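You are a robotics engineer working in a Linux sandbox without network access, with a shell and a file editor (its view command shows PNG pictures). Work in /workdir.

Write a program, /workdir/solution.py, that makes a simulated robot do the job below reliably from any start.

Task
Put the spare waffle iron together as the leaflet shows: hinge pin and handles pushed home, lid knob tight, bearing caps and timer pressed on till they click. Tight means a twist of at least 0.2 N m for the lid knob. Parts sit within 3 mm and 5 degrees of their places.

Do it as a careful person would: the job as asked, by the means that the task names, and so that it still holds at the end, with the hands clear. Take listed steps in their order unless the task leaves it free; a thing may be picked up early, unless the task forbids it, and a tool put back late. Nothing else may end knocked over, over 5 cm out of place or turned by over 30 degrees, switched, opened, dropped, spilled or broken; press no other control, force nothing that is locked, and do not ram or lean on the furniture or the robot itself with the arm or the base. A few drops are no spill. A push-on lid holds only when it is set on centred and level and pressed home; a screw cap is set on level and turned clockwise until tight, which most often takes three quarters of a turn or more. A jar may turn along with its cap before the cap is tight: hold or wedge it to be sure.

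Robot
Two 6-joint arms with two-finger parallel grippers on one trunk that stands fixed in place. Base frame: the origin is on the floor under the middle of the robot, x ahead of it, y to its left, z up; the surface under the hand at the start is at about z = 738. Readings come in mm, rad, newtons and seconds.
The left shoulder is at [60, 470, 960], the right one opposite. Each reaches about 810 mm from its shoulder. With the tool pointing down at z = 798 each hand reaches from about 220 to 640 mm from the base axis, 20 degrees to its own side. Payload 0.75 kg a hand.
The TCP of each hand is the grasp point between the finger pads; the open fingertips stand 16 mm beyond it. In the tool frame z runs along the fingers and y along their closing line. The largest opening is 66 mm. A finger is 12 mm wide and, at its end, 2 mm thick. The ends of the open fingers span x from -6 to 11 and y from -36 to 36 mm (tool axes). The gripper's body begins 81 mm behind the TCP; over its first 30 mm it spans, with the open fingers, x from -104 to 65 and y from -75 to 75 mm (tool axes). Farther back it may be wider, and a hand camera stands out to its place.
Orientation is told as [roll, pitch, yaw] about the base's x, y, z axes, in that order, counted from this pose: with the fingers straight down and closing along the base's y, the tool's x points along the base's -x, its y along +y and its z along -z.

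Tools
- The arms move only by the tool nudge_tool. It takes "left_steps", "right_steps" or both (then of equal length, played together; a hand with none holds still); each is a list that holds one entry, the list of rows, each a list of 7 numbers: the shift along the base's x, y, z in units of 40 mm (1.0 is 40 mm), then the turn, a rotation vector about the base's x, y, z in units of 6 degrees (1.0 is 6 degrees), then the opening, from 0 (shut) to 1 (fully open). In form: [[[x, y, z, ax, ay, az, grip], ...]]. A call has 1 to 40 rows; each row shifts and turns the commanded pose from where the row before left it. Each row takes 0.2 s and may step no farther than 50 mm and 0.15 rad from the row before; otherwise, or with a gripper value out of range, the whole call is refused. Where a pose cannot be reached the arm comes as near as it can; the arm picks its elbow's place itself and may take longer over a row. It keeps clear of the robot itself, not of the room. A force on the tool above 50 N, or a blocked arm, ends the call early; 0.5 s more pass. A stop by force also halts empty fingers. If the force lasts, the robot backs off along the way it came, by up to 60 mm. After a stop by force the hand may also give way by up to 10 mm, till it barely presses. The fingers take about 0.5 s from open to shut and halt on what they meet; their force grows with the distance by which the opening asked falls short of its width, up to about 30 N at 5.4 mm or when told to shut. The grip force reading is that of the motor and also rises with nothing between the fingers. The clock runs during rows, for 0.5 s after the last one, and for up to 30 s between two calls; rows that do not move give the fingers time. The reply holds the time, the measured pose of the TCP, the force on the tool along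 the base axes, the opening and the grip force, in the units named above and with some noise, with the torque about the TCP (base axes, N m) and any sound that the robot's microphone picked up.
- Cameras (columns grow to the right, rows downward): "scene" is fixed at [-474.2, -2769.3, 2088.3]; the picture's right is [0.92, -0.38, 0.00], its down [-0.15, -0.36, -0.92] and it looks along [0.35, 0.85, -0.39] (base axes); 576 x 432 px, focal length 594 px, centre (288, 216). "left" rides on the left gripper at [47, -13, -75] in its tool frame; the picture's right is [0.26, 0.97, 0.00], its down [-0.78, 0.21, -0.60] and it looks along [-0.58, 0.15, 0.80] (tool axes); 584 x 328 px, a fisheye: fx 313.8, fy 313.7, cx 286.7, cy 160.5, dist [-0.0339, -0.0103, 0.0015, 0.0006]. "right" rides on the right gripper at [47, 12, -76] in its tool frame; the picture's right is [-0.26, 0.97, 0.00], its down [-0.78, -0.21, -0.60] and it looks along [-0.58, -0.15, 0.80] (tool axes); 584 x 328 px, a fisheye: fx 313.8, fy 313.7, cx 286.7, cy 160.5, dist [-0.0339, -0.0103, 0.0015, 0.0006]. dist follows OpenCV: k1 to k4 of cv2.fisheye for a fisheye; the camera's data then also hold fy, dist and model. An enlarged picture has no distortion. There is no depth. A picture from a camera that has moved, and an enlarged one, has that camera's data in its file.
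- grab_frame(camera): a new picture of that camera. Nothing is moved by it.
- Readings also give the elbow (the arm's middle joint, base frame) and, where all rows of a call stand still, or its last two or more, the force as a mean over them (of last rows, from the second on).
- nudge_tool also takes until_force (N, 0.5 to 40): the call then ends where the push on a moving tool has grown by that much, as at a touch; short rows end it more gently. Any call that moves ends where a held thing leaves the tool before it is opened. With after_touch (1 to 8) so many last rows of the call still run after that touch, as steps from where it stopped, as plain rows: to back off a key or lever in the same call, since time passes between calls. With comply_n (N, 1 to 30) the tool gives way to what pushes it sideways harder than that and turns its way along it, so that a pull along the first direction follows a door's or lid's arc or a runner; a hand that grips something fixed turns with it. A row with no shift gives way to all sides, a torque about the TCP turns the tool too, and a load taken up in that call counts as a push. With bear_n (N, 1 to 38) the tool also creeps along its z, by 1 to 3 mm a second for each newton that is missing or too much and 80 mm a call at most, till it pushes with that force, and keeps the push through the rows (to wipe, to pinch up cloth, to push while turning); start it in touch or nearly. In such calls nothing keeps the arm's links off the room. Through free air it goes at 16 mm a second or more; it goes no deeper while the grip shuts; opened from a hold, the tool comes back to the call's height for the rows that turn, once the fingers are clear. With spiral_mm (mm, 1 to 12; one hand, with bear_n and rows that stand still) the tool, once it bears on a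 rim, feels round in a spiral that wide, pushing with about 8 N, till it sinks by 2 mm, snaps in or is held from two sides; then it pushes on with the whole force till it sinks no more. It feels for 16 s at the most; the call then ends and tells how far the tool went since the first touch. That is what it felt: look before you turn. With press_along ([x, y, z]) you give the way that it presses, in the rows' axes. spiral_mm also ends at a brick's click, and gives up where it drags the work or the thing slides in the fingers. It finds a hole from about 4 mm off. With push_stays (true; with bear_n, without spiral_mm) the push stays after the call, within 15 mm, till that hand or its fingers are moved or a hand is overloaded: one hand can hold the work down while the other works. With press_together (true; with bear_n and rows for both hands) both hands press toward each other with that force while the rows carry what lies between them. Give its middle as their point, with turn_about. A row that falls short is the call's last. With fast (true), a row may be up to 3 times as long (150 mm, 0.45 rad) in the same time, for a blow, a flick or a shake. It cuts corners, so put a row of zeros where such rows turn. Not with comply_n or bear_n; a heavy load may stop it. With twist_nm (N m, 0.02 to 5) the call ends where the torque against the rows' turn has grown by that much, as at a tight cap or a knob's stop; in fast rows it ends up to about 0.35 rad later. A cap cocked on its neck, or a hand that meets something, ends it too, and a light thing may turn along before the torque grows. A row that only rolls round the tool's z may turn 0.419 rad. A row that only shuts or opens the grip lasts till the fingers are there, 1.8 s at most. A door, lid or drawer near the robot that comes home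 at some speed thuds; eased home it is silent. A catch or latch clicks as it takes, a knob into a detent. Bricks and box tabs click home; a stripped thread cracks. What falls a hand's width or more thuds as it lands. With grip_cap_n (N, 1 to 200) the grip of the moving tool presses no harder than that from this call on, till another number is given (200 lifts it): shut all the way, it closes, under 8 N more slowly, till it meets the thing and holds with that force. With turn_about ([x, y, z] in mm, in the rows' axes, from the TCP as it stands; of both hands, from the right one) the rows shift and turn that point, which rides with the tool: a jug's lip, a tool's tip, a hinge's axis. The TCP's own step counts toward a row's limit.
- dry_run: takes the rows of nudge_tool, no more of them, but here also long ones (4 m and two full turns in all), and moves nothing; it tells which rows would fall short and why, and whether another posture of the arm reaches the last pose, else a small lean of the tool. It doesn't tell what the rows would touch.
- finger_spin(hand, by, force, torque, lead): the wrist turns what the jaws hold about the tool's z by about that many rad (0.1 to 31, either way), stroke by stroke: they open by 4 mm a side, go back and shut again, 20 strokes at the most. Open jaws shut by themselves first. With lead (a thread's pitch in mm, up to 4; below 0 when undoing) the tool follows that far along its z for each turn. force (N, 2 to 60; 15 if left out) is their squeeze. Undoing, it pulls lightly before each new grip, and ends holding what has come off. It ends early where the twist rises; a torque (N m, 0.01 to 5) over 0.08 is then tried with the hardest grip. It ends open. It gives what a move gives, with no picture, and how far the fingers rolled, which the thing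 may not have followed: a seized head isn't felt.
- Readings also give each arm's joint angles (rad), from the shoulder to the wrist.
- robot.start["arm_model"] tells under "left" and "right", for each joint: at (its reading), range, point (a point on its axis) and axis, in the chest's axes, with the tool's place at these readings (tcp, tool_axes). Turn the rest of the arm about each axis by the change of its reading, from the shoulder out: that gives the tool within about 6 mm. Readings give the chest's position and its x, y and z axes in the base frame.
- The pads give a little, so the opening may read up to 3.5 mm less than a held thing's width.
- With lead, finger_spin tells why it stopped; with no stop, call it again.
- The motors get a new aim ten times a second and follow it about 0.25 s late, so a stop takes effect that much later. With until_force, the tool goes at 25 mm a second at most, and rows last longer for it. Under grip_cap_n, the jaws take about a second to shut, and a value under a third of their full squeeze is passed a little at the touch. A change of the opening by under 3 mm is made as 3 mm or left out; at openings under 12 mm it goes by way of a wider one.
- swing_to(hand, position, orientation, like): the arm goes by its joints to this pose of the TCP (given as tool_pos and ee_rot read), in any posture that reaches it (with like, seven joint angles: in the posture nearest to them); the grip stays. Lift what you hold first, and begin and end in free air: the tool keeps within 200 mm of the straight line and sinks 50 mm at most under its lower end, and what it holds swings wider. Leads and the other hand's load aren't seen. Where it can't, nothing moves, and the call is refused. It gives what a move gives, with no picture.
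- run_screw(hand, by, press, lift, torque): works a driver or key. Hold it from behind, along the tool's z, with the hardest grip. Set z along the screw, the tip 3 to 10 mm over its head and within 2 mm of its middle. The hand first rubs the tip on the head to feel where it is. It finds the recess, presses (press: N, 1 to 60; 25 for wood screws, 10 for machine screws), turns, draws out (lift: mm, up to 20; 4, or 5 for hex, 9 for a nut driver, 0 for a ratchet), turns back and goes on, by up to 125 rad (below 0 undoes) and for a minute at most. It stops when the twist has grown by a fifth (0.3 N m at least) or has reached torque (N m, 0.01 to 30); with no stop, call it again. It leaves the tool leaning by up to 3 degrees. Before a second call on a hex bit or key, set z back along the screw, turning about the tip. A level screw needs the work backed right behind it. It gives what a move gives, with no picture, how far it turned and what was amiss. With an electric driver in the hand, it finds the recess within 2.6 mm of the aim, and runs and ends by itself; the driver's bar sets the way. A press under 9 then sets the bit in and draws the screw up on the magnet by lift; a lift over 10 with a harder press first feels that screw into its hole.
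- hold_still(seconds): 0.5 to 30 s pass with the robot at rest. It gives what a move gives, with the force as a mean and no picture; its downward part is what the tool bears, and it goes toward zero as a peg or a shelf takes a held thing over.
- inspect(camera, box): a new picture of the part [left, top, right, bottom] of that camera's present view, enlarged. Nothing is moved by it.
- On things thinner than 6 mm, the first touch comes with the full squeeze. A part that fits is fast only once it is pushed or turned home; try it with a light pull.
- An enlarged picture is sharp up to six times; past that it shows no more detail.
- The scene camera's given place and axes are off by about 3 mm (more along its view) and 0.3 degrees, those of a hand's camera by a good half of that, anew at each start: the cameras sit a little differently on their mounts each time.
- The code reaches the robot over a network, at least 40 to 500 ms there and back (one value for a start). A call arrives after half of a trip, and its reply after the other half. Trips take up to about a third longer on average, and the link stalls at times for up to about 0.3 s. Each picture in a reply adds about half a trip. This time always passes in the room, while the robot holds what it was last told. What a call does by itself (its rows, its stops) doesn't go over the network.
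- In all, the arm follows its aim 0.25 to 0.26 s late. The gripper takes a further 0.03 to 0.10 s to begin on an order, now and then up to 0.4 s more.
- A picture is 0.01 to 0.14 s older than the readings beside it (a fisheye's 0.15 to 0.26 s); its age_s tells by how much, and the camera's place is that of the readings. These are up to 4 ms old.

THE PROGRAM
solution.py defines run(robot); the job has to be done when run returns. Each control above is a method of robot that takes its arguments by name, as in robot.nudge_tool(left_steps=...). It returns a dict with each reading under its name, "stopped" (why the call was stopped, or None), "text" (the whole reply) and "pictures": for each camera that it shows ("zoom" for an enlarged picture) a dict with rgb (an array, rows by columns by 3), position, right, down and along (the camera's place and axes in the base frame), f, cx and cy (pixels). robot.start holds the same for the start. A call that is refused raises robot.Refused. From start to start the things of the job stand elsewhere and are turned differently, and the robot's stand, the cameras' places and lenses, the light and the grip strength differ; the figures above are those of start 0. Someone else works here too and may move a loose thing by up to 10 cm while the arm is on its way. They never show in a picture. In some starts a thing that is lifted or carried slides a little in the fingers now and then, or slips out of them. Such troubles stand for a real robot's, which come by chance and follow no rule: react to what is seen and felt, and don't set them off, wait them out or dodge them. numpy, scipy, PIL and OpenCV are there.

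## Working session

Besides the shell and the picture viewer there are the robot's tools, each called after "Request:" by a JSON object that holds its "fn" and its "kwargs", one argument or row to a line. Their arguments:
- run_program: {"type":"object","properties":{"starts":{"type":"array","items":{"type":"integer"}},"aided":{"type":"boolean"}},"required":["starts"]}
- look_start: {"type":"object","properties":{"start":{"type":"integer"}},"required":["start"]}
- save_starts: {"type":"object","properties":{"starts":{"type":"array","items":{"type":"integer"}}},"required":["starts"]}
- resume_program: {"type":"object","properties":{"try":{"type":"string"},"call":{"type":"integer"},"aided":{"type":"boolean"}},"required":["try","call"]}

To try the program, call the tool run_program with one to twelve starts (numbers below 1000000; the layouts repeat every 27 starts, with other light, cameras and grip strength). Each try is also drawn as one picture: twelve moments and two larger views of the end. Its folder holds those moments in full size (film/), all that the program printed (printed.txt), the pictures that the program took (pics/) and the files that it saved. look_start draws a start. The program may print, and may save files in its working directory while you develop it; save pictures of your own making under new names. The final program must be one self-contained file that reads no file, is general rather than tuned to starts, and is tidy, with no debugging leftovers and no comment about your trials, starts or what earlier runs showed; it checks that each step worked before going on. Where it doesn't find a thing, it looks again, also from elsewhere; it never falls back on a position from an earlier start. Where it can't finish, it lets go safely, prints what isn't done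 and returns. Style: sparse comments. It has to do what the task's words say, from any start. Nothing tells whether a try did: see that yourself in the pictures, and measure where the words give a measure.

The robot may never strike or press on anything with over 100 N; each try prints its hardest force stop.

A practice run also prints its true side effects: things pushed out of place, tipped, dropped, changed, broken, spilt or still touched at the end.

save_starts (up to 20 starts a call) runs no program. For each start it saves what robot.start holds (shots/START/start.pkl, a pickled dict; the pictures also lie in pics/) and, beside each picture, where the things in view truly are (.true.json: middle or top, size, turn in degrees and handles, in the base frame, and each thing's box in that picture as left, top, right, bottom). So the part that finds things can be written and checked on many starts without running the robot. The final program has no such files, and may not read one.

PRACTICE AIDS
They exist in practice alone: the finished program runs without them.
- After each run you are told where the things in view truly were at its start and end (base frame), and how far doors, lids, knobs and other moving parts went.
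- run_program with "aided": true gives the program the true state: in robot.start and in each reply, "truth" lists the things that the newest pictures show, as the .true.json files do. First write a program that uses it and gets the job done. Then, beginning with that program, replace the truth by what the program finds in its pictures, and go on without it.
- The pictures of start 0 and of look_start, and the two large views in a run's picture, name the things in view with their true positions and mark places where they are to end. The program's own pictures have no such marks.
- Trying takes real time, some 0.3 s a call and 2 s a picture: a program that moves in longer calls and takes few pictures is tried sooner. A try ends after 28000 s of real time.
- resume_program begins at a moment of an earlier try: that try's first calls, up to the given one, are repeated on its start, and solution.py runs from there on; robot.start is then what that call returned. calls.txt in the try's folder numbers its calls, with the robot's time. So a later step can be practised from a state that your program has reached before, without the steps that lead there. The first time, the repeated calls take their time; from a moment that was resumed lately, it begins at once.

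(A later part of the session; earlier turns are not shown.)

```bash
cd /workdir && cat src/h_world.py
```

```text
# ---------------------------------------------------------------- moving and looking

class Trouble(Exception):
    """A step that did not work."""


class Part(Body):
    def __init__(self, belief, kind, parent, local, cov):
        super().__init__(belief, parent, local, cov, kind.shape)
        self.kind, self.fitted, self.trust, self.sense, self.rested = kind, False, 1, 0.0, local

    def centre(self):
        return apply(self.pose(), self.shape.middle)

    def rides_on(self, body):
        return self.parent is body or (isinstance(self.parent, Part) and self.parent.rides_on(body))


def alike(kind, T):
    """All poses in which a part looks as at T."""
    turns = kind.turns or 24
    return [T @ flat(0, 0, 0, 2 * np.pi * k / turns) for k in range(turns)]


def seen_from(T, cov):
    """A covariance given at the pose T of a body's axes, in the body's own axes."""
    return adjoint(T) @ cov @ adjoint(T).T


def lying(local, shift, turn):
    return seen_from(pose(R=local[:3, :3].T), spread(shift, shift, 0.15, 0.05, 0.05, turn))


def from_platform(P):
    """Distances from the slab that carries the arms."""
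    return np.linalg.norm(np.maximum(P[:, ::2] - (178, 838), 0), axis=1)


class Room:
    """What one arm and its load have to keep clear of."""

    def __init__(self, world, arm, partner=True, without=()):
        self.arm, self.floor, self.partner = arm, world.table.local[2, 3], partner
        other = world.other(arm)
        things = [apply(p.pose(), p.kind.skin) for p in world.parts if not p.rides_on(arm) and p not in without]
        self.things = cKDTree(np.vstack([world.leaflet] + things), balanced_tree=False)
        self.other_hand = cKDTree(apply(other.pose(), hand_points(other.width)))
        self.other_limbs = cKDTree(other.limbs())

    def from_partner(self, q, P=None):
        P, limbs = apply(self.arm.pose(q), hand_points(66))[::3] if P is None else P, self.arm.limbs(q)
        return min(nearest(self.other_hand, P, 65).min() - 25, nearest(self.other_limbs, P, 110).min() - 70,
                   nearest(self.other_hand, limbs, 110).min() - 70, nearest(self.other_limbs, limbs, 150).min() - 110)

    def clearance(self, q, width, load=None):
        """How far the arm at q stays from everything, up to 40 mm; load is points in the tool's axes."""
        P = hand_points(width)
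        slack = np.clip(-0.12 * (P[:, 2] + 15), 0, 9)
        if load is not None:
            P, slack = np.vstack([P, load]), np.r_[slack, np.zeros(len(load))]
        P = apply(self.arm.pose(q), P)
        apart = np.min([nearest(self.things, P, 50), P[:, 2] - self.floor, from_platform(P)], axis=0) - slack
        return min(self.from_partner(q, P[::3]) if self.partner else 40, apart.min(),
                   nearest(self.things, self.arm.limbs(q), 90).min() - 50, 40)


def nearest(tree, points, most):
    return tree.query(points, distance_upper_bound=most)[0]


class Rig:
    """The robot with what it knows of the table."""

    def __init__(self, robot):
        self.robot, self.belief = robot, Belief()
        self.left, self.right = self.arms = [Arm(hand, robot.start, self.belief) for hand in SIDE]
        self.table = Body(self.belief, None, flat(0, 0, 740), spread(0, 0, 7, 0, 0, 0))
        self.parts, self.lost, self.leaflet, self.clicks, self.pops = [], [], np.zeros((1, 3)), 0, 0

    def other(self, arm):
        return self.right if arm is self.left else self.left

    def note(self, reply):
        for arm in self.arms:
            arm.note(reply)
        self.reply = reply
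        heard = str(reply.get("heard"))
        self.clicks += heard.count("snap") + heard.count("click")
        self.pops += heard.count("pop")
        return reply

    def send(self, plans, **how):
        """Plays rows for one or both arms; False if they were cut short."""
        count = max(len(rows) for rows in plans.values())
        for first in range(0, count, 40):
            steps = {arm.hand + "_steps": [(rows + arm.still(count - len(rows)))[first:first + 40]]
                     for arm, rows in plans.items()}
            reply = self.note(self.robot.nudge_tool(**steps, **how))
            short = bool(reply["stopped"]) or any("out of reach" in key for key in reply)
            if short or "bear_n" in how or "comply_n" in how:
                for arm in plans:
                    arm.lose_track()
            for arm in self.arms:
                if arm.held and "left the tool" in str(reply["stopped"]) and f"{arm.hand} hand" in reply["stopped"]:
                    arm.slipped = True
                    raise Trouble(f"the {arm.held.kind.name} slipped out")
            if short:
                return False
        return True

    def get_in_step(self, arm):
        """Rows count from the robot's own aim; a swing on the spot makes that known again."""
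        if not arm.in_step:
            T = arm.command
            try:
                self.note(self.robot.swing_to(
                    hand=arm.hand, position=T[:3, 3].tolist(), like=np.insert(arm.q, 2, 0).tolist(),
                    orientation=Rotation.from_matrix(T[:3, :3] @ DOWN).as_euler("xyz").tolist()))
                arm.in_step = True
            except self.robot.Refused:
                pass

    def set_grip(self, arm, width):
        arm.grip = float(np.clip(width / 66, 0, 1))
        self.send({arm: arm.still(4)})

    def line(self, arm, A, B, step):
        far, turned = gap(A, B)
        n = int(max(far / step, turned * 300 / step)) + 1
        path = [arm.joints(blend(A, B, (k + 1) / n), 0.0) for k in range(n)]
        return None if any(q is None for q in path) else path

    def glide(self, arm, T, step=12.0, **how):
        """A straight move of the tool."""
        path = None if T is None else self.line(arm, arm.pose(), T, step)
        if path is None:
            raise Trouble(f"the {arm.hand} hand does not reach")
        self.get_in_step(arm)
        free = self.send({arm: arm.rows(path) + arm.still(2)}, **how)
        if free and arm.touching is None:
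            arm.learn()
        return free

    def play(self, arm, poses, push=(0, 0, 0)):
        """Goes through some poses, a row for each, with a steady push."""
        path = [arm.joints(T, 0.0) for T in poses]
        if any(q is None for q in path):
            raise Trouble(f"the {arm.hand} hand does not reach")
        self.get_in_step(arm)
        arm.pushing = vec(*push)
        self.send({arm: arm.rows(path, [arm.pushing] * len(path)) + arm.still(1)})

    def settle(self, arm, goal, within=0.8, tries=4):
        """Repeats small moves till the tool is at the pose that goal() gives."""
        for _ in range(tries):
            far, turned = gap(arm.pose(), goal())
            if far < within and turned < within * DEG:
                break
            self.glide(arm, goal(), 6.0)

    def load_of(self, arm):
        carried = [apply(inv(arm.pose()) @ p.pose(), p.kind.coarse) for p in self.parts if p.rides_on(arm)]
        return thinned(np.vstack(carried), 12.0) if carried else None

    def raised(self, arm, T, height):
        """A pose above T, drawn in towards the shoulder as far as it has to be."""
        inward = unit((shoulder(arm.hand) - T[:3, 3]) * (1, 1, 0))
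        return next((B for B in (shifted(T, height * EZ + inward * d) for d in range(0, 200, 20))
                     if arm.joints(B) is not None), None)

    def climb(self, arm, q, aside, height, step):
        """Legs that lead from q a step aside and then straight up; None if they are out of reach."""
        legs, A = [], arm.pose(q)
        for shift, up in ((aside, min(height, 25) * any(aside)), (0 * aside, height)):
            if any(shift) or up:
                B = self.raised(arm, shifted(A, shift), up)
                legs.append(None if B is None else self.line(arm, A, B, step))
                if legs[-1] is None:
                    return None
                A = B
        return legs

    def route(self, arm, q, room):
        """Legs of a way to q: up, across by the joints and down, with a step aside where that is needed."""
        load, step = self.load_of(arm), 34.0 if arm.held is None else 24.0
        width, dice, heights = max(arm.width, 66 * arm.grip), self.belief.dice, (0, 50, 110, 180, 260)
        ends = [(arm.pose(e)[:3, 3], min(room.clearance(e, width, load), 18) - 2) for e in (arm.q, q)]
        ways = [(0 * EZ, a, 0 * EZ, b) for a, b in sorted(((a, b) for a in heights for b in heights), key=sum)]
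        ways += [(vec(*dice.randn(2), 0) * (50 + k / 2), dice.choice(heights), vec(*dice.randn(2), 0) * 70 * (k % 3 == 2),
                  dice.choice(heights)) for k in range(240)]
        best = -99, None
        for aside, up, beside, down in ways:
            rise, fall = self.climb(arm, arm.q, aside, up, 0.7 * step), self.climb(arm, q, beside, down, 0.7 * step)
            if rise is None or fall is None:
                continue
            a, fall = rise[-1][-1] if rise else arm.q, sum(fall, [q])[::-1]
            n = int(max(np.abs(fall[0] - a) * (650, 650, 500, 300, 300, 270)) / step) + 1
            legs = rise + [list(np.linspace(a, fall[0], n + 1)[1:]), fall[1:]]
            worst, path = 0, sum(legs, [])
            for p in path[2::4] + path[::4] + path[1::2]:
                need = min([18] + [c + 0.12 * np.linalg.norm(arm.pose(p)[:3, 3] - at) for at, c in ends])
                worst = min(worst, room.clearance(p, width, load) - need)
                if worst < best[0]:
                    break
            if worst > best[0]:
                best = worst, legs
            if worst > -2 * any(aside) - 0.01:
                break
        return best[1] if best[0] > -7 else None

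    def travel(self, arm, T):
        q = arm.joints(T)
        legs = None if q is None else self.route(arm, q, Room(self, arm))
        if legs is None:
            raise Trouble(f"no free way for the {arm.hand} hand")
        self.get_in_step(arm)
        arm.watched = None
        rows = sum((arm.rows(leg) + arm.still(2) for leg in legs if leg), [])
        if not self.send({arm: rows}):
            raise Trouble(f"the {arm.hand} hand was stopped on its way")
        arm.learn()

    def rest(self, arm):
        T = pose((280, 480 * SIDE[arm.hand], 1030), DOWN)
        if arm.touching is None and gap(arm.pose(), T)[0] > 40:
            self.travel(arm, T)

    def viewpoints(self, arm, target, distance, steepness, pixel=(290, 115)):
        """Reachable tool poses that show the target from the given steepness, the handiest first."""
        ray = arm.eye.local[:3, :3] @ arm.lens.T[:3, :3].T @ arm.lens.rays(pixel)
        side = unit(np.cross(ray, EX))
        M = np.array([ray, side, np.cross(ray, side)])
        outward, found = np.arctan2(*(target - shoulder(arm.hand))[1::-1]), []
        for elevation in steepness:
            for bearing in outward + np.arange(-90, 91, 15) * DEG:
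                for roll in (0, -0.5, 0.5):
                    R = rz(bearing) @ ry(elevation * DEG) @ rx(roll) @ M
                    T = pose(target - R @ (ray * distance + arm.eye.local[:3, 3]), R)
                    q = arm.joints(T, 0.12)
                    if q is not None and from_platform(np.linspace(target, target - R @ ray * distance, 20)).min() > 30:
                        found.append((abs(q[3]) + 0.5 * abs(q[5]) + 0.015 * abs(elevation - steepness[0]), T))
        return [T for _, T in sorted(found, key=lambda f: f[0])]

    def go_to_any(self, arm, poses):
        room = Room(self, arm)
        for T in poses:
            if room.clearance(arm.joints(T), 66, self.load_of(arm)) > 25:
                try:
                    self.travel(arm, T)
                    return True
                except Trouble:
                    pass
        return False

    def picture(self, arm, at=None, size=None):
        """A view of the hand's camera; if a point is given, enlarged to so many mm around it."""
        limit, half = vec(*arm.lens.rgb.shape[1::-1]), np.inf
        if at is not None:
            P = apply(inv(arm.eye.pose()), at)
            half = max(size / 2 * arm.lens.f[0] / np.linalg.norm(P), 45)
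        if half > 0.7 * limit[1]:
            pic = self.robot.grab_frame(camera=arm.hand)["pictures"][arm.hand]
        else:
            half = min(half, limit[1] / 2)
            middle = np.clip(arm.lens.pixels(P), half, limit - half)
            box = np.r_[middle - half, middle + half].astype(int).tolist()
            pic = self.robot.inspect(camera=arm.hand, box=box)["pictures"]["zoom"]
        view = View(pic)
        view.arm = arm
        arm.mask(view)
        return view

    def pictures(self, arms, at, size):
        """Views of a point by those hands that have it before their cameras."""
        for arm in arms:
            P = apply(inv(arm.eye.pose()), at)
            off = np.abs(arm.lens.pixels(P) - arm.lens.c) - 0.3 * size * arm.lens.f[0] / np.linalg.norm(P)
            if np.all(off < arm.lens.c) and np.linalg.norm(P) < 700:
                yield self.picture(arm, at, size)

    def in_the_way(self, view, part):
        back, other = inv(view.arm.eye.pose()), self.other(view.arm)
        sight = unit(apply(back, part.centre()))
        near = [(p.shape, back @ p.pose()) for p in self.parts if p is not part and np.linalg.norm(
            np.cross(sight, apply(back, p.centre()))) < p.shape.size + part.shape.size]
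        return near + [(hand_shape(other.width), back @ other.pose())]

    def expect(self, view, part):
        C, _, S = self.belief.relative(view.arm.eye, part)
        return Fit(view, part.shape, C, S, self.in_the_way(view, part))

    def measure(self, view, part, least=0.41):
        """Fits a part to a view and takes that in; None if the view does not show enough of it."""
        fit = self.expect(view, part)
        if fit.trace().weight.sum() < 14:
            return None
        fit = fit.best(self.belief.dice)
        good = bool(fit.shown > 12 and fit.match - 0.006 * fit.strain > least and fit.strain < 35)
        if good:
            self.belief.take(view.arm.eye, part, fit)
        self.record(view, part, fit, good)
        return good

    def record(self, view, part, fit, good):
        pass

    def search(self, view, parts, loosen, leeways=(3, 8)):
        """Measures parts; if none of them fits, again with the leeway that loosen gives."""
        results = [self.measure(view, p) for p in parts]
        if any(results) or all(r is None for r in results):
            return any(results)
        kept = self.belief.P.copy()
        for much in leeways:
            loosen(much)
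            if any([self.measure(view, p, 0.46 + 0.004 * much) for p in parts]):
                return True
        self.belief.P = kept
        return False

    def unsettle(self, much=1.0):
        """A touch may have shifted the work, and its parts within their play."""
        play = {FRAME: spread(1, 1, 0.02, 0.01, 0.01, 0.4) * much ** 2, HOUSING: spread(0.5, 0.1, 0.1, 0.2, 0.03, 0.03),
                LID: seen_from(pose((-116, 0, 10)), spread(0.3, 0.3, 0.1, 0.1, 0.05, 0.5))}
        for part in self.parts:
            if part.fitted:
                part.loosen(play.get(part.kind, spread(0.2, 0.2, 0.1, 0.2, 0.2, 0.3)))

    def measure_work(self, view, but=None, leeways=(3, 8)):
        """Measures what is built so far, beginning with the parts that show most."""
        shown = {p: self.expect(view, p).trace(2000).weight.sum() for p in self.parts if p.fitted and p is not but}
        built = sorted((p for p in shown if shown[p] >= 14), key=lambda p: -shown[p])
        seen = self.search(view, built[:2], self.unsettle, leeways)
        return any([self.measure(view, p) for p in built[2:]]) or seen

    def lose(self, part):
        self.parts.remove(part)
        self.lost.append(part)
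        part.fitted = False
        return Trouble(f"the {part.kind.name} is not where it was")

    def calibrate_mount(self, arm):
        for width in (40, 66):
            self.set_grip(arm, width)
            view = self.picture(arm, arm.pose()[:3, 3], 95)
            view.free = view.rgb.max(2) > 0
            C, _, S = self.belief.relative(arm.eye, arm.fingers)
            fit = Fit(view, finger_edges(arm.width), C, S).best(self.belief.dice)
            if fit.match > 0.45:
                self.belief.take(arm.eye, arm.fingers, fit)
            self.record(view, arm.fingers, fit, fit.match > 0.45)
```

```bash
cd /workdir && cat src/j_hands.py
```

```text
# ---------------------------------------------------------------- taking hold and putting down

PAD, TIP = vec(3, 0, 9), vec(3.4, 0, 16)
EASE, STRENGTH = 10.0, 10.5


class Grip:
    """A pose of the tool in a part's axes; slant: the part turns so far as the fingers shut."""

    def __init__(self, point, closing, approach, width, cost, play=8.0, slant=0.0, sway=1.0):
        R = np.array([np.cross(closing, approach), closing, approach]).T
        self.shut = pose(point - R @ PAD, R)
        self.T = pose(point - rz(slant) @ R @ PAD, rz(slant) @ R)
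        self.width, self.cost, self.slant, self.sway = width, cost, slant, sway
        self.opening, self.gap = min(66.0, width + 2 * play), 0.0 if play else 3.0


def grips_at(point, closing, width, cost=0.0, lean=50, **how):
    closing = unit(closing)
    return [Grip(vec(*point), k * closing, rot(closing * a) @ -EZ, width, cost, **how)
            for a in np.arange(-lean, min(lean + 1, 180), 10) * DEG for k in BOTH]


def pokes_at(point, way):
    """Poses in which the shut fingers meet an upright face with the corner of their tips."""
    found = []
    for lean in (20, 30, 40, 50):
        for k in BOTH:
            closing, approach = k * np.cross(way, EZ), np.sin(lean * DEG) * way - np.cos(lean * DEG) * EZ
            R = np.array([np.cross(closing, approach), closing, approach]).T
            corner = TIP + 5 * np.sign(R[:, 0] @ way) * EX
            found.append(Grip(point + R @ (PAD - corner), closing, approach, 0, abs(lean - 40) / 40, play=0))
    return found


def presses_on(point, closing, opening, lean=20):
    """Poses in which the tips of the parted fingers stand on a level face."""
    return [Grip(vec(*point) + g.T[:3, :3] @ (PAD - TIP), g.T[:3, 1], g.T[:3, 2], opening, 2 * (1 + g.T[2, 2]), play=0)
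            for g in grips_at(point, closing, opening, lean=lean)]


def around(step):
    return [vec(np.cos(a), np.sin(a), 0) for a in np.arange(0, 360, step) * DEG]


def every_grip(kind):
    if kind is PAN:
        return [g for k in BOTH for g in
                grips_at((0, k * 88.5, 24), EY, 3) + grips_at((k * 99, 0, 11.5), EX, 2, 0.3)
                + grips_at((k * 99, 25, 11.5), EX, 2, 0.6) + grips_at((k * 99, -25, 11.5), EX, 2, 0.6)]
    if kind is HOUSING:
        return [g for u in around(15) if u[0] > 0.6 and abs(u[1]) > 0.3
                for g in grips_at(92.2 * u + 15 * EZ, u, 5.5, 0.5 * abs(u[1]), 20, sway=4)]
    if kind is EARED:
        return [g for k in BOTH for g in grips_at((0, 106 * k, 15), EX, 28, lean=30, sway=2)] + [
            g for u in around(10) if abs(u[0]) > 0.3
            for g in grips_at(84 * u + 26 * EZ, u, 6, 1.6 - abs(u[1]), 40, play=6, sway=2)]
    if kind is BOSSED:
        return [g for u in around(15)[:12] for g in grips_at((0, 0, 26), u, 22, play=10)]
    if kind is LID:
        return grips_at((48, 0, 43), EY, 22.6, lean=30)
    if kind is BLOCK:
        return grips_at((0, 0, 27), EY, 38, lean=180) + grips_at((0, 0, 23), EX, 24, 0.25, 180)
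    if kind is CAP:
        return grips_at((0, 0, 22), EY, 49, lean=180, play=7) + grips_at((0, 0, 33), EX, 31, 0.8, 180)
    if kind is PIN:
        return grips_at((0, -32, 11), EX, 20, lean=180)
    if kind is KNOB:
        return [g for u in around(30)[:6] for g in grips_at((0, 0, 14), u, 30, lean=180)]
    if kind is TIMER:
        return grips_at((0, 0, 13), EY, 36, lean=180) + grips_at((0, 0, 13), EX, 48, 0.3, 180, play=7)
    return grips_at((10, 0, 11), EY, 24, lean=180)


def spin_grips():
    """Grips on the knob that put its axis on that of the wrist."""
    return [Grip(12.5 * EZ + 2.6 * np.cross(u, -EZ), u, -EZ, 30, 0) for u in around(30)]


def askew_grips(kind):
    """Rough grips on a long part that is too far off to be met squarely."""
    if kind not in (HANDLE, PIN):
        return []
    point, closing, width = ((0, 0, 11), EY, 24) if kind is HANDLE else ((0, -30, 11), EX, 20)
    return [g for slant in (-35, -20, 20, 35)
            for g in grips_at(point, closing, width, 0.5 + abs(slant) / 40, play=21, slant=slant * DEG, sway=4)]


class Hands(Finder):
    tries = 0

    def effort(self, arm, q, weight):
        return weight_torques(arm.hand, q)[1] + torques(arm.hand, q, -EZ * weight)[1]

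    def stance(self, arm, T, weight=0.0):
        """How awkward a pose of the tool is; infinite if it is out of reach."""
        q = arm.joints(T) if T[2, 2] < -0.1 else None
        if q is None:
            return np.inf
        return (0.7 * np.arccos(max(-1.0, min(1.0, -T[2, 2]))) + 0.2 * abs(q[3]) + 0.08 * abs(q[5])
                + 1.5 * max(0, 0.95 - q[2]) + 2 * max(0, 0.55 - q[4])
                + 0.6 * max(0, self.effort(arm, q, weight) - STRENGTH))

    def worst_stance(self, arm, poses, weight=0.0):
        """The worst stance on a way; infinite also if the wrist would have to turn past its stop."""
        worst = max(self.stance(arm, T, weight) for T in poses)
        if worst < np.inf and np.any(np.abs(np.diff([arm.joints(T)[5] for T in poses])) > 2.5):
            return np.inf
        return worst

    def choose(self, arms, part, grips, places, way=45 * EZ):
        """The handiest (cost, arm, grip, place) to bring a part to one of the (cost, pose) places, or None."""
        rooms, best = {}, (np.inf,)

        def free(arm, grip, at, *without):
            if (arm, without) not in rooms:
                rooms[arm, without] = Room(self, arm, False, without)
            return rooms[arm, without].clearance(arm.joints(at), grip.opening) > 1.0

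        picks = []
        for arm in arms:
            for grip in grips:
                T = part.pose() @ grip.T
                cost = grip.cost + self.stance(arm, T, part.kind.weight)
                if cost < np.inf and arm.joints(T @ pose(-55 * EZ)) is not None:
                    picks.append((cost, arm, grip))
        for first, arm, grip in sorted(picks, key=lambda p: p[0]):
            if first >= best[0] or not free(arm, grip, part.pose() @ grip.T):
                continue
            ends = []
            for extra, place in places:
                if first + extra < best[0]:
                    T = place @ grip.shut
                    cost = first + extra + max(self.stance(arm, B, part.kind.weight) for B in (T, shifted(T, way)))
                    ends.append((cost, place))
            for cost, place in sorted(ends, key=lambda e: e[0])[:6]:
                if cost < best[0] and free(arm, grip, place @ grip.shut, part):
                    best = cost, arm, grip, place
        return best if len(best) > 1 else None

    def handiest(self, arms, part, grips, poses=()):
        """The best (arm, grip) for a part that is to pass through the given poses."""
        rooms = {arm: Room(self, arm, partner=False) for arm in arms}
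        rated = [(g.cost + self.worst_stance(arm, [T @ g.T for T in (part.pose(), *poses)]), arm, g)
                 for arm in arms for g in grips]
        for cost, arm, grip in sorted(rated, key=lambda r: r[0]):
            T = part.pose() @ grip.T
            if cost < np.inf and arm.joints(T @ pose(-55 * EZ)) is not None:
                if rooms[arm].clearance(arm.joints(T @ pose(-grip.gap * EZ)), grip.opening) > 0.5:
                    return arm, grip
        raise Trouble(f"no hand gets at the {part.kind.name}")

    def make_way(self, arm, T):
        """Brings the tool to T, with the other arm out of the way if need be."""
        try:
            if Room(self, arm).from_partner(arm.joints(T)) < 18:
                raise Trouble("the other hand is there")
            self.travel(arm, T)
        except Trouble:
            if arm.held and not arm.has_hold():
                raise
            self.rest(self.other(arm))
            self.travel(arm, T)

    def sight(self, arm, part):
        """Measures a part that lies before the hand, and what is around it; returns how far it has moved."""
        view, was = self.picture(arm), part.pose()
        if part.fitted:
            self.unsettle()
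            self.measure_work(view)
        else:
            loosen = lambda much: part.loosen(lying(part.local, 2.5 * much, 2.5 * much))
            loosen(1)
            if not self.search(view, [part], loosen):
                raise self.lose(part)
            self.measure_all(view, part)
        return gap(was, part.pose())[0]

    def reach_for(self, arm, part, grip):
        at = lambda back: part.pose() @ grip.T @ pose(-back * EZ)
        self.make_way(arm, at(55))
        if self.sight(arm, part) > 18:
            raise Trouble(f"the {part.kind.name} has moved")
        arm.grip = grip.opening / 66
        self.glide(arm, at(30), 6)
        self.settle(arm, lambda: at(26), 1.5, 3)
        self.glide(arm, at(5), 6)
        arm.touching = part
        self.advance(arm, lambda: at(0), at(0)[:3, 2], 4.0, near=1.0)

    def grasp(self, arm, part, grip):
        self.set_grip(arm, 0)
        arm.hold, arm.slipped = grip, False
        if not arm.has_hold() or arm.width > grip.width + 4:
            self.draw_back(arm, grip.opening)
            raise Trouble(f"the fingers missed the {part.kind.name}")
        off = inv(part.pose() @ grip.T @ pose(PAD)) @ arm.pose() @ pose(PAD)
        off = pose(off[:3, 3] * (1, 0, 1), ry(rotvec(off[:3, :3])[1]))
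        part.put(arm, pose(PAD) @ inv(grip.shut @ pose(PAD) @ off), np.zeros((6, 6)))
        arm.held = part
        self.doubt_hold(arm, grip.sway)

    def doubt_hold(self, arm, much):
        part = arm.held
        part.loosen(seen_from(inv(part.local) @ pose(PAD), spread(0.8, 0.25, 0.8, 0.8, 1.5, 0.6) * much ** 2))

    def laid_like(self, part, local):
        """Where a part lies on the table, given that it rests on the same face as at local."""
        lies = inv(self.table.pose()) @ part.pose()
        return pose((*lies[:2, 3], local[2, 3]), rz(yaw_of(lies @ inv(local))) @ local[:3, :3])

    def slide_nearer(self, arm, ease):
        """Slides the held part over the table to where the shoulder lifts it with ease."""
        T, things, weight = arm.pose(), Room(self, arm).things, arm.held.kind.weight
        P = apply(T, np.vstack([self.load_of(arm), hand_points(arm.width)]))
        apart, inward = min(12, nearest(things, P, 20).min() - 1), unit((shoulder(arm.hand) - T[:3, 3]) * (1, 1, 0))
        found = [(max(self.effort(arm, arm.q, weight), ease), 0 * EZ)]
        for angle in np.arange(-60, 61, 15) * DEG:
            for far in range(10, 200, 10):
                shift = far * rz(angle) @ inward
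                q = arm.joints(shifted(T, shift), 0.15)
                if q is None or nearest(things, P + shift, 20).min() < apart:
                    break
                found.append((max(self.effort(arm, q, weight), ease) + far / 500, shift))
        shift = min(found, key=lambda f: f[0])[1]
        if any(shift):
            self.glide(arm, shifted(T, shift), 5)

    def lift(self, arm, height=30):
        part, ease = arm.held, EASE - 0.4 * min(self.tries, 3)
        if part.pose()[2, 3] < self.table.pose()[2, 3] + 8 and self.effort(arm, arm.q, part.kind.weight) > ease:
            self.slide_nearer(arm, ease)
        if gap(self.table.pose() @ part.rested, part.pose())[0] < 130:
            part.rested = self.laid_like(part, part.rested)
        arm.borne, arm.borne_at, arm.touching = part.kind.weight, apply(part.local, part.kind.centre), None
        self.glide(arm, self.raised(arm, arm.pose(), height), 6)

    def measure_held(self, view, arm):
        if not arm.has_hold():
            raise Trouble(f"the {arm.held.kind.name} slipped out")
        return self.search(view, [arm.held], lambda much: self.doubt_hold(arm, much))

    def take(self, arm, part, grip):
        self.reach_for(arm, part, grip)
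        if part.parent is self.table:
            part.rested = part.local
        self.grasp(arm, part, grip)
        self.lift(arm)
        self.doubt_hold(arm, grip.sway)
        self.measure_held(self.picture(arm), arm)

    def advance(self, arm, goal, way, most, firm=0.0, near=0.5, step=4.0):
        """Moves along way till goal() is near and holds against firm newtons, or pushing with most is in vain.

        Returns how far off the goal still is.
        """
        off = lambda: goal()[:3, 3] - arm.pose()[:3, 3]
        force, was, trim, clicks, soft = 0.0, 0.0, np.zeros(3), self.clicks, arm.softness(way)
        for _ in range(45):
            before = off() @ way
            if before < near and (was >= firm or before < -4):
                break
            lead = np.clip(before + 0.3, 0.5, 2.0 if force > 1.5 else step)
            path = self.line(arm, arm.pose(), shifted(goal(), (lead - before) * way + trim), 2.0)
            if path is None:
                break
            path += [path[-1]] * int(abs(force - was) / 3)
            push = np.outer(np.linspace(was, force, len(path) + 1)[1:], way)
            if not self.send({arm: arm.rows(path, push) + arm.still(1)}):
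                self.get_in_step(arm)
                was = 0.0
                break
            was, gain = force, before - off() @ way
            self.advanced(arm, goal, way, force)
            aside = off() - (off() @ way) * way
            trim = 0.85 * trim + 0.6 * unit(aside) * max(0, np.linalg.norm(aside) - 0.4)
            trim *= min(1, 2.5 / (np.linalg.norm(trim) + 1e-9))
            stalled = gain < 0.35 * lead
            if self.clicks > clicks or stalled and force >= most:
                break
            if stalled or off() @ way < near:
                force = min(most, force + min(2.0, 2.5 / soft) + 0.35 * force)
            else:
                force = max(0, force - max(0, gain - lead) / soft)
        arm.pushing, arm.eased = was * way, arm.joints(shifted(goal(), -(off() @ way) * way), 0.0)
        return off() @ way

    def advanced(self, arm, goal, way, force):
        pass

    def relax(self, *arms):
        """Stops pushing, and stays where the tool is."""
        count = 1 + int(max(np.linalg.norm(arm.pushing) for arm in arms) / 4)
        fading, plans = np.linspace(1, 0, count + 1)[1:], {}
        for arm in arms:
            arm.side[1:3] = 0
            arm.last = arm.q if arm.eased is None else (arm.q + arm.eased) / 2
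            plans[arm] = arm.rows([arm.last] * count, np.outer(fading, arm.pushing)) + arm.still(1)
            arm.pushing = np.zeros(3)
        self.send(plans)

    def let_go(self, arm, base, local, cov):
        part = arm.held
        arm.borne = 0.0
        self.relax(arm)
        part.put(base, local, cov)
        arm.held = None
        self.draw_back(arm, arm.hold.opening)

    def draw_back(self, arm, opening):
        self.set_grip(arm, opening)
        self.glide(arm, arm.pose() @ pose(-30 * EZ), 5)
        arm.touching, arm.grip = None, 1.0
        self.glide(arm, arm.pose() @ pose(-25 * EZ), 8)

    def set_down(self, arm, local):
        """Puts the held part on the table and measures where it lies."""
        part = arm.held
        at = lambda up: shifted(self.table.pose() @ local, up * EZ) @ inv(part.local)
        self.make_way(arm, at(30))
        self.doubt_hold(arm, 1.5)
        self.measure_held(self.picture(arm), arm)
        self.glide(arm, at(8), 6)
        arm.touching = self.table
        self.advance(arm, lambda: at(0), -EZ, 6.0, 2.0)
        local = self.laid_like(part, local)
        self.let_go(arm, self.table, local, lying(local, 2.0, 2.0))
        self.sight(arm, part)
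```

```bash
cd /workdir && cat src/l_fit.py
```

```text
# ---------------------------------------------------------------- bringing a part to its seat

class Seat:
    """Where a part belongs on its base; it goes in along way for depth mm, of which the hand leaves short."""

    def __init__(self, kind, base, local, depth, way=-EZ, mouth=(0, 0, 0), short=0.0):
        self.kind, self.base, self.local, self.depth, self.short = kind, base, local, depth, short
        self.local_way, self.mouth, self.part = way, vec(*mouth), None

    def way(self):
        return self.base.pose()[:3, :3] @ self.local_way

    def across(self, angle):
        return rot(angle * self.way()) @ self.base.pose()[:3, :3] @ np.roll(self.local_way, 1)

    def pose(self, out=0.0):
        return shifted(self.base.pose() @ self.local, -out * self.way())

    def spot(self):
        return apply(self.pose(self.depth), self.mouth)

    def tool(self, out=0.0):
        """The pose of the tool that holds the part so far out."""
        return self.pose(out) @ inv(self.part.local)

    def out(self):
        return (self.pose() - self.part.pose())[:3, 3] @ self.way()

    def aside(self, point=(0, 0, 0)):
        off = apply(self.part.pose(), point) - apply(self.pose(), point)
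        return off - (off @ self.way()) * self.way()

    def turned(self):
        D = inv(self.pose()) @ self.part.pose()
        yaw = wrap(yaw_of(D), 2 * np.pi / self.kind.turns) if self.kind.turns else 0
        return np.hypot(np.arccos(min(1.0, D[2, 2])), yaw) / DEG

    def holds(self, out, aside=4.0, turned=9.0):
        return self.out() < out and np.linalg.norm(self.aside()) < aside and self.turned() < turned


class Fitter(Workplace):
    def plan(self, seat, arms, grips):
        places = [(0, T) for T in alike(seat.kind, seat.pose(seat.short))]
        return self.choose(arms, seat.part, grips, places, -(seat.depth - seat.short + 30) * seat.way())

    def relay(self, seat, arms, grips):
        """Lays a part down where a hand can take it straight to its seat."""
        part = seat.part
        yaw, was = yaw_of(inv(self.axes) @ seat.pose()), (part.parent, part.local)
        rests = [flat(0, 0, 0, yaw + a * DEG) for a in ((0, -25, 25, -50, 50) if part.kind.turns else (0,))]
        giver = min(SIDE, key=lambda hand: outreach(hand, part.pose()))
        rate = lambda T: (abs(outreach(arms[0].hand, T) - 450) / 100 + max(0, outreach(giver, T) - 640) / 20
                          + np.linalg.norm((T - part.pose())[:2, 3]) / 400)
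        places = sorted(((rate(T) - min(spare, 20) / 40, T) for spare, T in self.spots(part, rests, 25)),
                        key=lambda p: p[0])
        good = []
        for cost, T in places[:600:15]:
            part.parent, part.local = self.table, T
            plan = self.plan(seat, arms, grips)
            part.parent, part.local = was
            if plan is not None:
                good += [(cost + plan[0], B) for B in alike(part.kind, T)[::1 if part.kind.turns else 4]]
        self.shift_to(part, self.arms, good)

    def fetch(self, seat, arms, grips=None):
        grips = grips or every_grip(seat.kind)
        plan = self.plan(seat, arms, grips)
        if plan is None or plan[0] > 2.5:
            self.relay(seat, arms, grips)
            plan = self.plan(seat, arms, grips)
        if plan is None:
            raise Trouble(f"no way to bring the {seat.kind.name} to its seat")
        _, arm, grip, place = plan
        seat.local = inv(seat.base.pose()) @ shifted(place, seat.short * seat.way())
        self.take(arm, seat.part, grip)
        return arm

    def watch(self, eye, spot):
        """Brings a free hand to where its camera shows a spot."""
        arm = self.other(eye)
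        if eye.watched is not None and np.linalg.norm(eye.watched - spot) < 30:
            return True
        around_spot = spot + 14 * np.vstack([np.eye(3), -np.eye(3)])
        screens = [(hand_shape(arm.width), inv(arm.pose()))] + [
            (p.shape, inv(p.pose())) for p in self.parts if p is not arm.held]
        for distances in ((230, 290), (360, 440), (540,)):
            rated = []
            for far in distances:
                for k, T in enumerate(self.viewpoints(eye, spot, far, (32, 22, 45))[:40:2]):
                    at = (T @ eye.eye.local)[:3, 3]
                    hidden = np.any([s.hides(apply(B, around_spot + 12 * unit(at - spot)), apply(B, at))
                                     for s, B in screens], axis=0)
                    rated.append((hidden.mean() + 0.02 * k + far / 600, T))
            if self.go_to_any(eye, [T for _, T in sorted(rated, key=lambda r: r[0])]):
                eye.watched = spot
                return True
        return False

    def study(self, arm, seat, sway=0.5):
        """Measures the held part against the work, with both cameras."""
        part = arm.held
        self.doubt_hold(arm, sway * arm.hold.sway)
        seen = work_seen = False
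        for view in self.pictures((arm, self.other(arm)), (seat.spot() + part.centre()) / 2, part.kind.field):
            seen |= bool(self.measure(view, part) if seen else self.measure_held(view, arm))
            work_seen |= self.measure_work(view)
        if not (seen and work_seen):
            raise Trouble(f"the {part.kind.name} is not seen against its seat")

    def look_over(self, arm, part):
        poses = self.viewpoints(arm, part.centre(), 190 + part.shape.size, (55, 40, 70))
        return self.go_to_any(arm, poses[self.belief.dice.randint(8):] + poses)

    def review(self, seat):
        """Measures a part that has been let go against the rest of the work, if need be from other places."""
        part, seen = seat.part, False
        arms = sorted(self.arms, key=lambda a: gap(a.pose(), part.pose())[0])
        self.unsettle()
        for eyes in (arms, arms[:1], arms[1:]):
            if eyes is arms or self.look_over(eyes[0], part):
                for view in self.pictures(eyes, part.centre(), part.kind.field):
                    self.measure_work(view, part)
                    seen |= bool(self.measure(view, part) if seen else self.search(
                        view, [part], lambda k: part.loosen(spread(1, 1, 1, 0.8, 0.8, 0.8) * k * k)))
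            if seen:
                return self.report(seat)
        raise self.lose(part)

    def find_work(self):
        for arm in self.arms[::-1] * 2:
            self.unsettle(2)
            if self.look_over(arm, self.frame) and self.measure_work(self.picture(arm), leeways=(3, 8, 20, 40)):
                return
            self.rest(arm)
        raise Trouble("the frame is not seen")

    def line_up(self, arm, seat):
        at = lambda out: seat.tool(seat.depth + out)
        self.make_way(arm, at(28))
        self.watch(self.other(arm), seat.spot())
        self.study(arm, seat, 1.0)
        if gap(arm.pose(), at(28))[0] > 18:
            self.make_way(arm, at(28))
        self.glide(arm, at(9), 5)
        self.settle(arm, lambda: at(7), 1.0, 3)
        self.study(arm, seat)
        self.glide(arm, at(4), 3)
        arm.touching = seat.base

    def enter(self, arm, seat):
        """Finds the mouth of the seat, if need be in hops around where it is seen."""
        for k in range(14):
            at = lambda out: shifted(seat.tool(seat.depth + out), 0.75 * np.sqrt(k) * seat.across(2.4 * k))
            if k:
                self.relax(arm)
                self.glide(arm, at(4), 2)
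                if k % 4 == 1:
                    self.unsettle()
                    self.study(arm, seat, 1.5)
                self.settle(arm, lambda: at(3), 0.6, 2)
            if self.advance(arm, lambda: at(-6), seat.way(), 2.0, near=1.5, step=3.0) < 2.5:
                return True
        return False

    def wiggle(self, arm, seat):
        """Frees a part that has jammed on its way in."""
        T, pivot = seat.tool(seat.out() - 2), seat.spot() + seat.way() * (seat.depth - seat.out()) / 2
        sides = [seat.across(a) * min(1, a / 2, 2 * np.pi - a / 2) for a in np.arange(1, 25) * np.pi / 6]
        self.play(arm, [pose(pivot, rot(2 * DEG * d)) @ shifted(T, 1.5 * d - pivot) for d in sides], 2 * seat.way())

    def slide_in(self, arm, seat, most_jams=3):
        """Pushes on gently, in stages, as the frame slides on the table under a few newtons."""
        jams, push = 0, 5.0 if seat.local_way[2] else 2.8
        while True:
            aim = seat.short if seat.out() < seat.short + 28 else seat.out() - 20
            self.advance(arm, lambda: seat.tool(aim), seat.way(), push, 0 if aim else 2.0, step=3.5)
            self.unsettle()
            self.study(arm, seat, 1.5)
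            self.report(seat)
            if seat.out() < seat.short + (2.0 if seat.local_way[2] else 1.0):
                return True
            if seat.out() > aim + 3 * (aim > seat.short):
                jams += 1
                if jams > most_jams:
                    return False
                self.wiggle(arm, seat)

    def true_up(self, arm, seat, within, point=(0, 0, 0)):
        """Shifts a part that rests loosely on its seat to the middle of it."""
        arm.borne /= 3
        for _ in range(3):
            self.relax(arm)
            self.study(arm, seat, 1.0)
            self.report(seat)
            off = seat.aside(point)
            if np.linalg.norm(off) < within:
                break
            goal = shifted(arm.pose(), -off)
            self.advance(arm, lambda: goal, -unit(off), 3.0, near=0.4, step=1.5)
            self.unsettle(0.5)

    def back_out(self, arm, seat):
        self.relax(arm)
        arm.borne = seat.kind.weight
        self.glide(arm, shifted(arm.pose(), (seat.out() - seat.depth - 15) * seat.way()), 3)
        arm.touching = None
        self.unsettle(3)

    def release(self, arm, seat):
        out = 0 if seat.local_way[2] else seat.out()
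        local = shifted(seat.local, -out * seat.local_way)
        seat.part.fitted = True
        self.let_go(arm, seat.base, local, spread(*1.5 + 2 * np.abs(seat.local_way), 2, 2, 2))
        self.review(seat)

    def install(self, seat, arms, go_in, grips=None):
        """Fetches the part, brings it in by go_in(arm) and lets go of it."""
        if seat.part.fitted:
            return self.review(seat)
        arm = self.fetch(seat, arms, grips)
        try:
            for _ in range(3):
                self.line_up(arm, seat)
                if go_in(arm):
                    return self.release(arm, seat)
                self.back_out(arm, seat)
            raise Trouble(f"the {seat.kind.name} does not go in")
        except Trouble:
            if arm.held and arm.touching:
                if not arm.has_hold():
                    return self.release(arm, seat)
                self.back_out(arm, seat)
            raise

    def report(self, seat):
        pass

    def press(self, seat, presses, force):
        """Presses a part down with the fingertips till it clicks."""
        arm, grip = self.handiest(self.arms, seat.part, presses)
        clicks = self.clicks
        self.reach_for(arm, seat.part, grip)
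        if self.clicks == clicks:
            self.advance(arm, lambda: seat.pose() @ grip.T, -EZ, force, force)
        self.relax(arm)
        self.draw_back(arm, grip.opening)
        seat.part.put(seat.base, seat.local, spread(0.6, 0.6, 1.0, 2, 2, 1))

    def poke(self, arm, seat, face):
        """Pushes a part to its stop with the tips of the shut fingers."""
        _, grip = self.handiest([arm], seat.part, pokes_at(face - 5 * seat.local_way, seat.local_way))
        self.reach_for(arm, seat.part, grip)
        self.advance(arm, lambda: seat.pose(-7) @ grip.T, seat.way(), 2.8, step=3.0)
        self.relax(arm)
        self.glide(arm, shifted(arm.pose(), -8 * seat.way()), 4)
        self.draw_back(arm, 0)
        seat.part.put(seat.base, seat.local, spread(*0.8 + 3 * np.abs(seat.local_way), 2, 2, 2))
        self.review(seat)
```

```bash
cd /workdir && cat src/m_job.py
```

```text
# ---------------------------------------------------------------- the leaflet's steps

ORDER = (PAN, BLOCK, BLOCK, HOUSING, CAP, CAP, HANDLE, EARED, BOSSED, LID, PIN, KNOB, TIMER, HANDLE)
ROLL, TIGHT, TIGHT_AT_LEAST = 2.6, 0.5, 0.36
CAP_PRESSES = presses_on((0, 0, 36.2), EY, 26) + presses_on((0, 0, 36.2), EX, 16)
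TIMER_PRESSES = presses_on((0, 0, 19.5), EX, 30)
PIN_PRESSES = presses_on((0, -28, 20), EX, 14)


class Job(Pair):
    done = 0

    def steps(self):
        frame, housing, lid = self.frame, self.housing, self.lid
        handle = lambda base, z: Seat(HANDLE, base, flat(221, 0, z), 66, -EX, (-37, 0, 10))
        return [(self.fit_pan, Seat(PAN, frame, flat(0, 0, 18), 5)),
                *[(self.fit_block, Seat(BLOCK, frame, flat(x, 0, 92), 12)) for x in (-150, 150)],
                (self.fit_housing, Seat(HOUSING, frame, flat(0, 0, 106), 12)),
                *[(self.fit_clip, Seat(CAP, frame, flat(x, 0, 104), 28, short=4)) for x in (-150, 150)],
                (self.fit_handle, handle(housing, 10)),
                (self.fit_eared, Seat(EARED, housing, flat(0, 0, 4), 22, short=7)),
                (self.fit_bossed, Seat(BOSSED, housing, flat(0, 0, 23), 6)),
                (self.fit_lid, Seat(LID, housing, flat(0, 0, 30), 15, mouth=(-116, 0, -8))),
                (self.fit_pin, Seat(PIN, housing, flat(-116, -13, 30), 60, EY, (0, 45, 10))),
                (self.fit_knob, Seat(KNOB, lid, flat(0, 0, 35), 15.6, short=5)),
                (self.fit_clip, Seat(TIMER, lid, flat(57.75, 0, 36), 10, short=3.5)),
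                (self.fit_handle, handle(lid, 12))]

    def plug_in(self, seat, arms, grips=None):
        self.install(seat, arms, lambda arm: self.enter(arm, seat) and self.slide_in(arm, seat), grips)

    def lay_on(self, seat, arms, within):
        def go_in(arm):
            self.advance(arm, lambda: seat.tool(), -EZ, 5.0, 2.0, step=3.0)
            self.true_up(arm, seat, within)
            return seat.out() < 4
        self.install(seat, arms, go_in)

    def insist(self, seat, *limits):
        if not seat.holds(*limits):
            seat.part.fitted = False
            raise Trouble(f"the {seat.kind.name} does not sit in its place")

    def fit_pan(self, seat):
        self.lay_on(seat, [self.right], 1.2)
        self.insist(seat, 1.5, 2.4, 3)

    def fit_block(self, seat):
        self.plug_in(seat, self.arms[::-1])
        self.insist(seat, 2.5)

    def fit_housing(self, seat):
        if not seat.part.fitted:
            self.stage_housing(seat)
            self.bring_by_both(seat, self.left)
            self.release_by_both(seat.part, seat.base, seat.local)
        self.review(seat)
        self.insist(seat, 2.5)

    def fit_clip(self, seat):
        clicks = self.clicks
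        self.plug_in(seat, self.arms[::-1])
        self.insist(seat, 6.5)
        self.press(seat, CAP_PRESSES if seat.kind is CAP else TIMER_PRESSES, 38.0)
        if self.clicks == clicks:
            self.review(seat)
            self.insist(seat, 4, 2.5, 5)
            if self.tries < 2 or not seat.holds(1.0):
                raise Trouble(f"the {seat.kind.name} has not clicked")

    def push_home(self, seat, face):
        for _ in range(2):
            if seat.out() > 1.0:
                self.poke(self.right, seat, face)
        if not seat.holds(1.8, 4, 45):
            raise Trouble(f"the {seat.kind.name} is not home")

    def fit_handle(self, seat):
        go_in = lambda arm: self.enter(arm, seat) and (self.slide_in(arm, seat, 2) or seat.out() < 25)
        self.install(seat, [self.right], go_in, [g for g in every_grip(HANDLE) if g.T[0, 0] > 0])
        self.push_home(seat, vec(37, 0, 12))

    def fit_eared(self, seat):
        """Both hands bring the grid into the housing; then the right one sways its ears into the notches."""
        part, arm = seat.part, self.right
        if not part.fitted:
            self.stage_eared(seat)
            self.bring_by_both(seat, arm)
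            self.leave(self.left)
            try:
                self.sway_in(arm, seat)
            finally:
                self.release_by_both(part, seat.base, seat.local)
        self.review(seat)
        self.insist(seat, 2.0, 2.8, 1.8)

    def sway_in(self, arm, seat):
        part, held = seat.part, inv(seat.part.local)
        ear = apply(held, PAD)
        for k in range(4):
            self.advance(arm, lambda: seat.pose() @ held, -EZ, 4.0, 2.0, step=3.0)
            self.study(arm, seat, 1.5)
            self.report(seat)
            if seat.holds(1.8, 4, 1.8):
                return self.true_up(arm, seat, 1.3)
            self.play(arm, [seat.pose(-1) @ pose(ear + 2.5 * np.sin(a / 3) * EX, rz((1.5 + k) * DEG * np.sin(a)))
                            @ pose(-ear) @ held for a in np.arange(1, 37) * np.pi / 6], -2 * EZ)

    def fit_bossed(self, seat):
        self.lay_on(seat, self.arms, 1.0)
        self.insist(seat, 1.8, 2.5, 2.5)

    def fit_lid(self, seat):
        """The lid goes over the grid's stud first, then its knuckle is swayed in between the lugs."""
        x, y = apply(inv(self.housing.pose()), self.of_kind(BOSSED)[0].pose()[:3, 3])[:2]
        stud = Seat(LID, self.housing, flat(x, y, 30, y / 116), 25, mouth=seat.mouth, short=19)
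        stud.part = self.lid

        def go_in(arm):
            if not self.enter(arm, stud):
                return False
            self.play(arm, [stud.pose(19 - k / 4) @ flat(0, 0, 0, 2.5 * DEG * np.sin(k * np.pi / 4))
                            @ inv(self.lid.local) for k in range(1, 37)])
            self.study(arm, seat, 2.0)
            self.report(seat)
            if apply(inv(seat.pose()) @ self.lid.pose(), (-116, 0, 0))[2] > 15:
                return False
            self.advance(arm, lambda: seat.tool(), -EZ, 6.0, 2.0, step=3.0)
            self.true_up(arm, seat, 0.9, (48, 0, 0))
            return seat.out() < 3
        self.install(stud, [self.right], go_in, [g for g in every_grip(LID) if g.T[0, 0] > 0])
        self.report(seat)
        self.insist(seat, 2.0, 4.0, 3)

    def fit_pin(self, seat):
        self.plug_in(seat, [self.right], [g for g in every_grip(PIN) if g.T[1, 0] < 0])
        self.push_home(seat, vec(0, -45, 10))
        for _ in range(2):
            if abs(seat.part.pose()[2, 0]) > 2.5 * DEG:
                self.press(seat, PIN_PRESSES, 2.0)
                self.review(seat)

    def roll(self, arm, q, start, end, step=0.14, **how):
        """Turns the wrist alone; the other joints stay at q."""
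        self.get_in_step(arm)
        angles = np.linspace(start, end, int(abs(end - start) / step) + 2)[1:]
        return self.send({arm: arm.rows([np.r_[q[:5], a] for a in angles]) + arm.still(2)}, **how)

    def stroke(self, arm, seat, sense):
        """Grips the knob and turns it once as far as the wrist goes; True if it has become tight."""
        self.set_grip(arm, 44)
        self.roll(arm, arm.q, arm.q[5], -sense * ROLL)
        axis = lambda: apply(seat.pose(), (0, 0, 14)) + seat.aside()
        self.settle(arm, lambda: pose(axis() + PAD[2] * EZ, rz(yaw_of(arm.pose() @ pose(R=DOWN))) @ DOWN), 0.7, 3)
        q = arm.q
        self.set_grip(arm, 0)
        if arm.width < 22:
            raise Trouble("the fingers missed the lid knob")
        if self.roll(arm, q, q[5], sense * ROLL, **({"twist_nm": 0.25} if sense > 0 else {})):
            return False
        twists = [0.0]
        for aim in np.arange(arm.q[5], min(arm.q[5] + 0.8, ROLL + 0.35), 3 * DEG):
            self.roll(arm, q, aim, aim + 3 * DEG, 0.03)
            twists.append(abs(self.reply[arm.hand + "_moment"][2]))
            if min(twists[-2:]) > TIGHT:
                break
        self.roll(arm, q, arm.q[5], arm.q[5])
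        return np.mean(twists[-3:]) > TIGHT_AT_LEAST

    def turn_knob(self, seat, senses):
        """Makes strokes till the knob is tight; False if they run out first."""
        arm, knob, tight = self.right, seat.part, False
        _, grip = self.handiest([arm], knob, spin_grips())
        self.reach_for(arm, knob, grip)
        self.watch(self.left, knob.centre())
        for sense in senses:
            tight = self.stroke(arm, seat, sense)
            self.unsettle(0.5)
            knob.loosen(spread(0.5, 0.5, 1.5, 1, 1, 0.1))
            for view in self.pictures([self.left], knob.centre(), 200):
                self.measure_work(view)
            self.report(seat)
            if tight:
                break
        self.draw_back(arm, 46)
        self.review(seat)
        return tight

    def fit_knob(self, seat):
        if not seat.part.fitted:
            stud = apply(inv(self.lid.pose()), self.of_kind(BOSSED)[0].pose()[:3, 3])
            seat.local = flat(*np.clip(stud[:2], -0.8, 0.8), 35)
            self.plug_in(seat, [self.right], spin_grips())
            self.insist(seat, 9)
        if not self.turn_knob(seat, [1] * 9):
            raise Trouble("the lid knob does not get tight")
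        if not seat.holds(2.0):
            self.turn_knob(seat, [-1] * 3)
            raise Trouble("the lid knob binds before it is down")

    def centre_lid(self, seat):
        """The lid can swing a little on its pin, and the knob's twist takes it along."""
        arm, stem = self.right, vec(165, 0, 22)
        for _ in range(4):
            _, grip = self.handiest([arm], self.lid, grips_at(stem, EY, 14.2, play=9))
            self.make_way(arm, self.lid.pose() @ grip.T @ pose(-55 * EZ))
            self.unsettle()
            for view in self.pictures(self.arms[::-1], apply(self.lid.pose(), stem), 300):
                self.measure_work(view)
            self.report(seat)
            if abs(seat.aside(stem) @ seat.pose()[:3, 1]) < 1.5:
                return
            self.reach_for(arm, self.lid, grip)
            self.set_grip(arm, 0)
            aside = lambda: apply(inv(seat.pose() @ grip.T) @ arm.pose(), PAD)[1] * arm.pose()[:3, 1]
            goal = shifted(arm.pose(), -aside())
            self.advance(arm, lambda: goal, -unit(aside()), 3.0, near=0.2, step=1.5)
            self.relax(arm)
            self.lid.put(self.housing, seat.local, spread(0.7, 1.0, 0.3, 0.2, 0.2, 0.5))
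            self.draw_back(arm, grip.opening)
        if not seat.holds(2.0, 2.0, 1.0):
            raise Trouble("the lid does not lie square on the housing")

    def free_hands(self):
        for arm in self.arms:
            part = arm.held
            if part is not None and not arm.has_hold():
                arm.held, arm.borne = None, 0.0
                part.put(self.table, self.laid_like(part, UPRIGHT), np.zeros((6, 6)))
                self.lose(part)
            if arm.held is None and arm.touching is not None:
                self.relax(arm)
                self.draw_back(arm, arm.width + 16)
        for arm in self.arms:
            if arm.held is not None:
                self.put_back(arm)
            arm.grip = 1.0

    def attempt(self, action, most):
        for self.tries in range(most):
            try:
                if self.tries:
                    self.free_hands()
                if self.tries and self.frame.fitted:
                    self.find_work()
                if self.lost:
                    self.survey()
                return action()
            except (Trouble, self.robot.Refused, np.linalg.LinAlgError) as trouble:
                self.troubled(trouble)
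                if self.tries == most - 1:
                    raise

    def troubled(self, trouble):
        pass

    def do_step(self, step, seat):
        if seat.part is None or not seat.part.fitted:
            hand = min(SIDE, key=lambda hand: outreach(hand, seat.pose()))
            seat.part = min((p for p in self.of_kind(seat.kind) if not p.fitted), key=lambda p: outreach(hand, p.pose()))
        step(seat)

    def recheck(self, step, seat):
        """Does a step again if its part has worked loose since."""
        if seat.part.fitted:
            self.look_over(min(self.arms, key=lambda arm: outreach(arm.hand, seat.pose())), seat.part)
            seat.part.loosen(spread(*0.3 + 1.5 * np.abs(seat.local_way), 1, 1, 1))
            self.review(seat)
        if not (seat.part.fitted and seat.holds(1.3, 3, 4)):
            self.do_step(step, seat)

    def assemble(self, steps):
        self.frame.fitted = True
        for step, seat in steps:
            self.attempt(lambda: self.do_step(step, seat), 5)
            self.done += 1

    def check_over(self, steps):
        self.attempt(lambda: self.centre_lid(next(seat for _, seat in steps if seat.kind is LID)), 3)
        for step, seat in steps:
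            if seat.kind in (HANDLE, PIN) or self.pops and seat.kind in (CAP, TIMER):
                self.attempt(lambda: self.recheck(step, seat), 3)

    def work(self):
        for arm in self.arms:
            self.rest(arm)
        for arm in self.arms[::-1]:
            self.calibrate_mount(arm)
            self.get_bearings(arm)
            self.rest(arm)
        self.survey()
        self.plan_table()
        self.attempt(self.prepare, 8)
        steps = self.steps()
        self.assemble(steps)
        self.check_over(steps)

    def stand_back(self):
        for action in (self.free_hands, self.free_hands, lambda: self.rest(self.left), lambda: self.rest(self.right)):
            try:
                action()
            except (Trouble, self.robot.Refused) as trouble:
                print(f"While clearing the hands: {trouble}.")


def run(robot):
    job = Job(robot)
    try:
        job.work()
        print("The waffle iron is assembled.")
    except (Trouble, robot.Refused, np.linalg.LinAlgError) as trouble:
        print(f"Stopped: {trouble}. Not done: {', '.join(k.name for k in ORDER[job.done:]) or 'the last check'}.")
    finally:
        job.stand_back()
```

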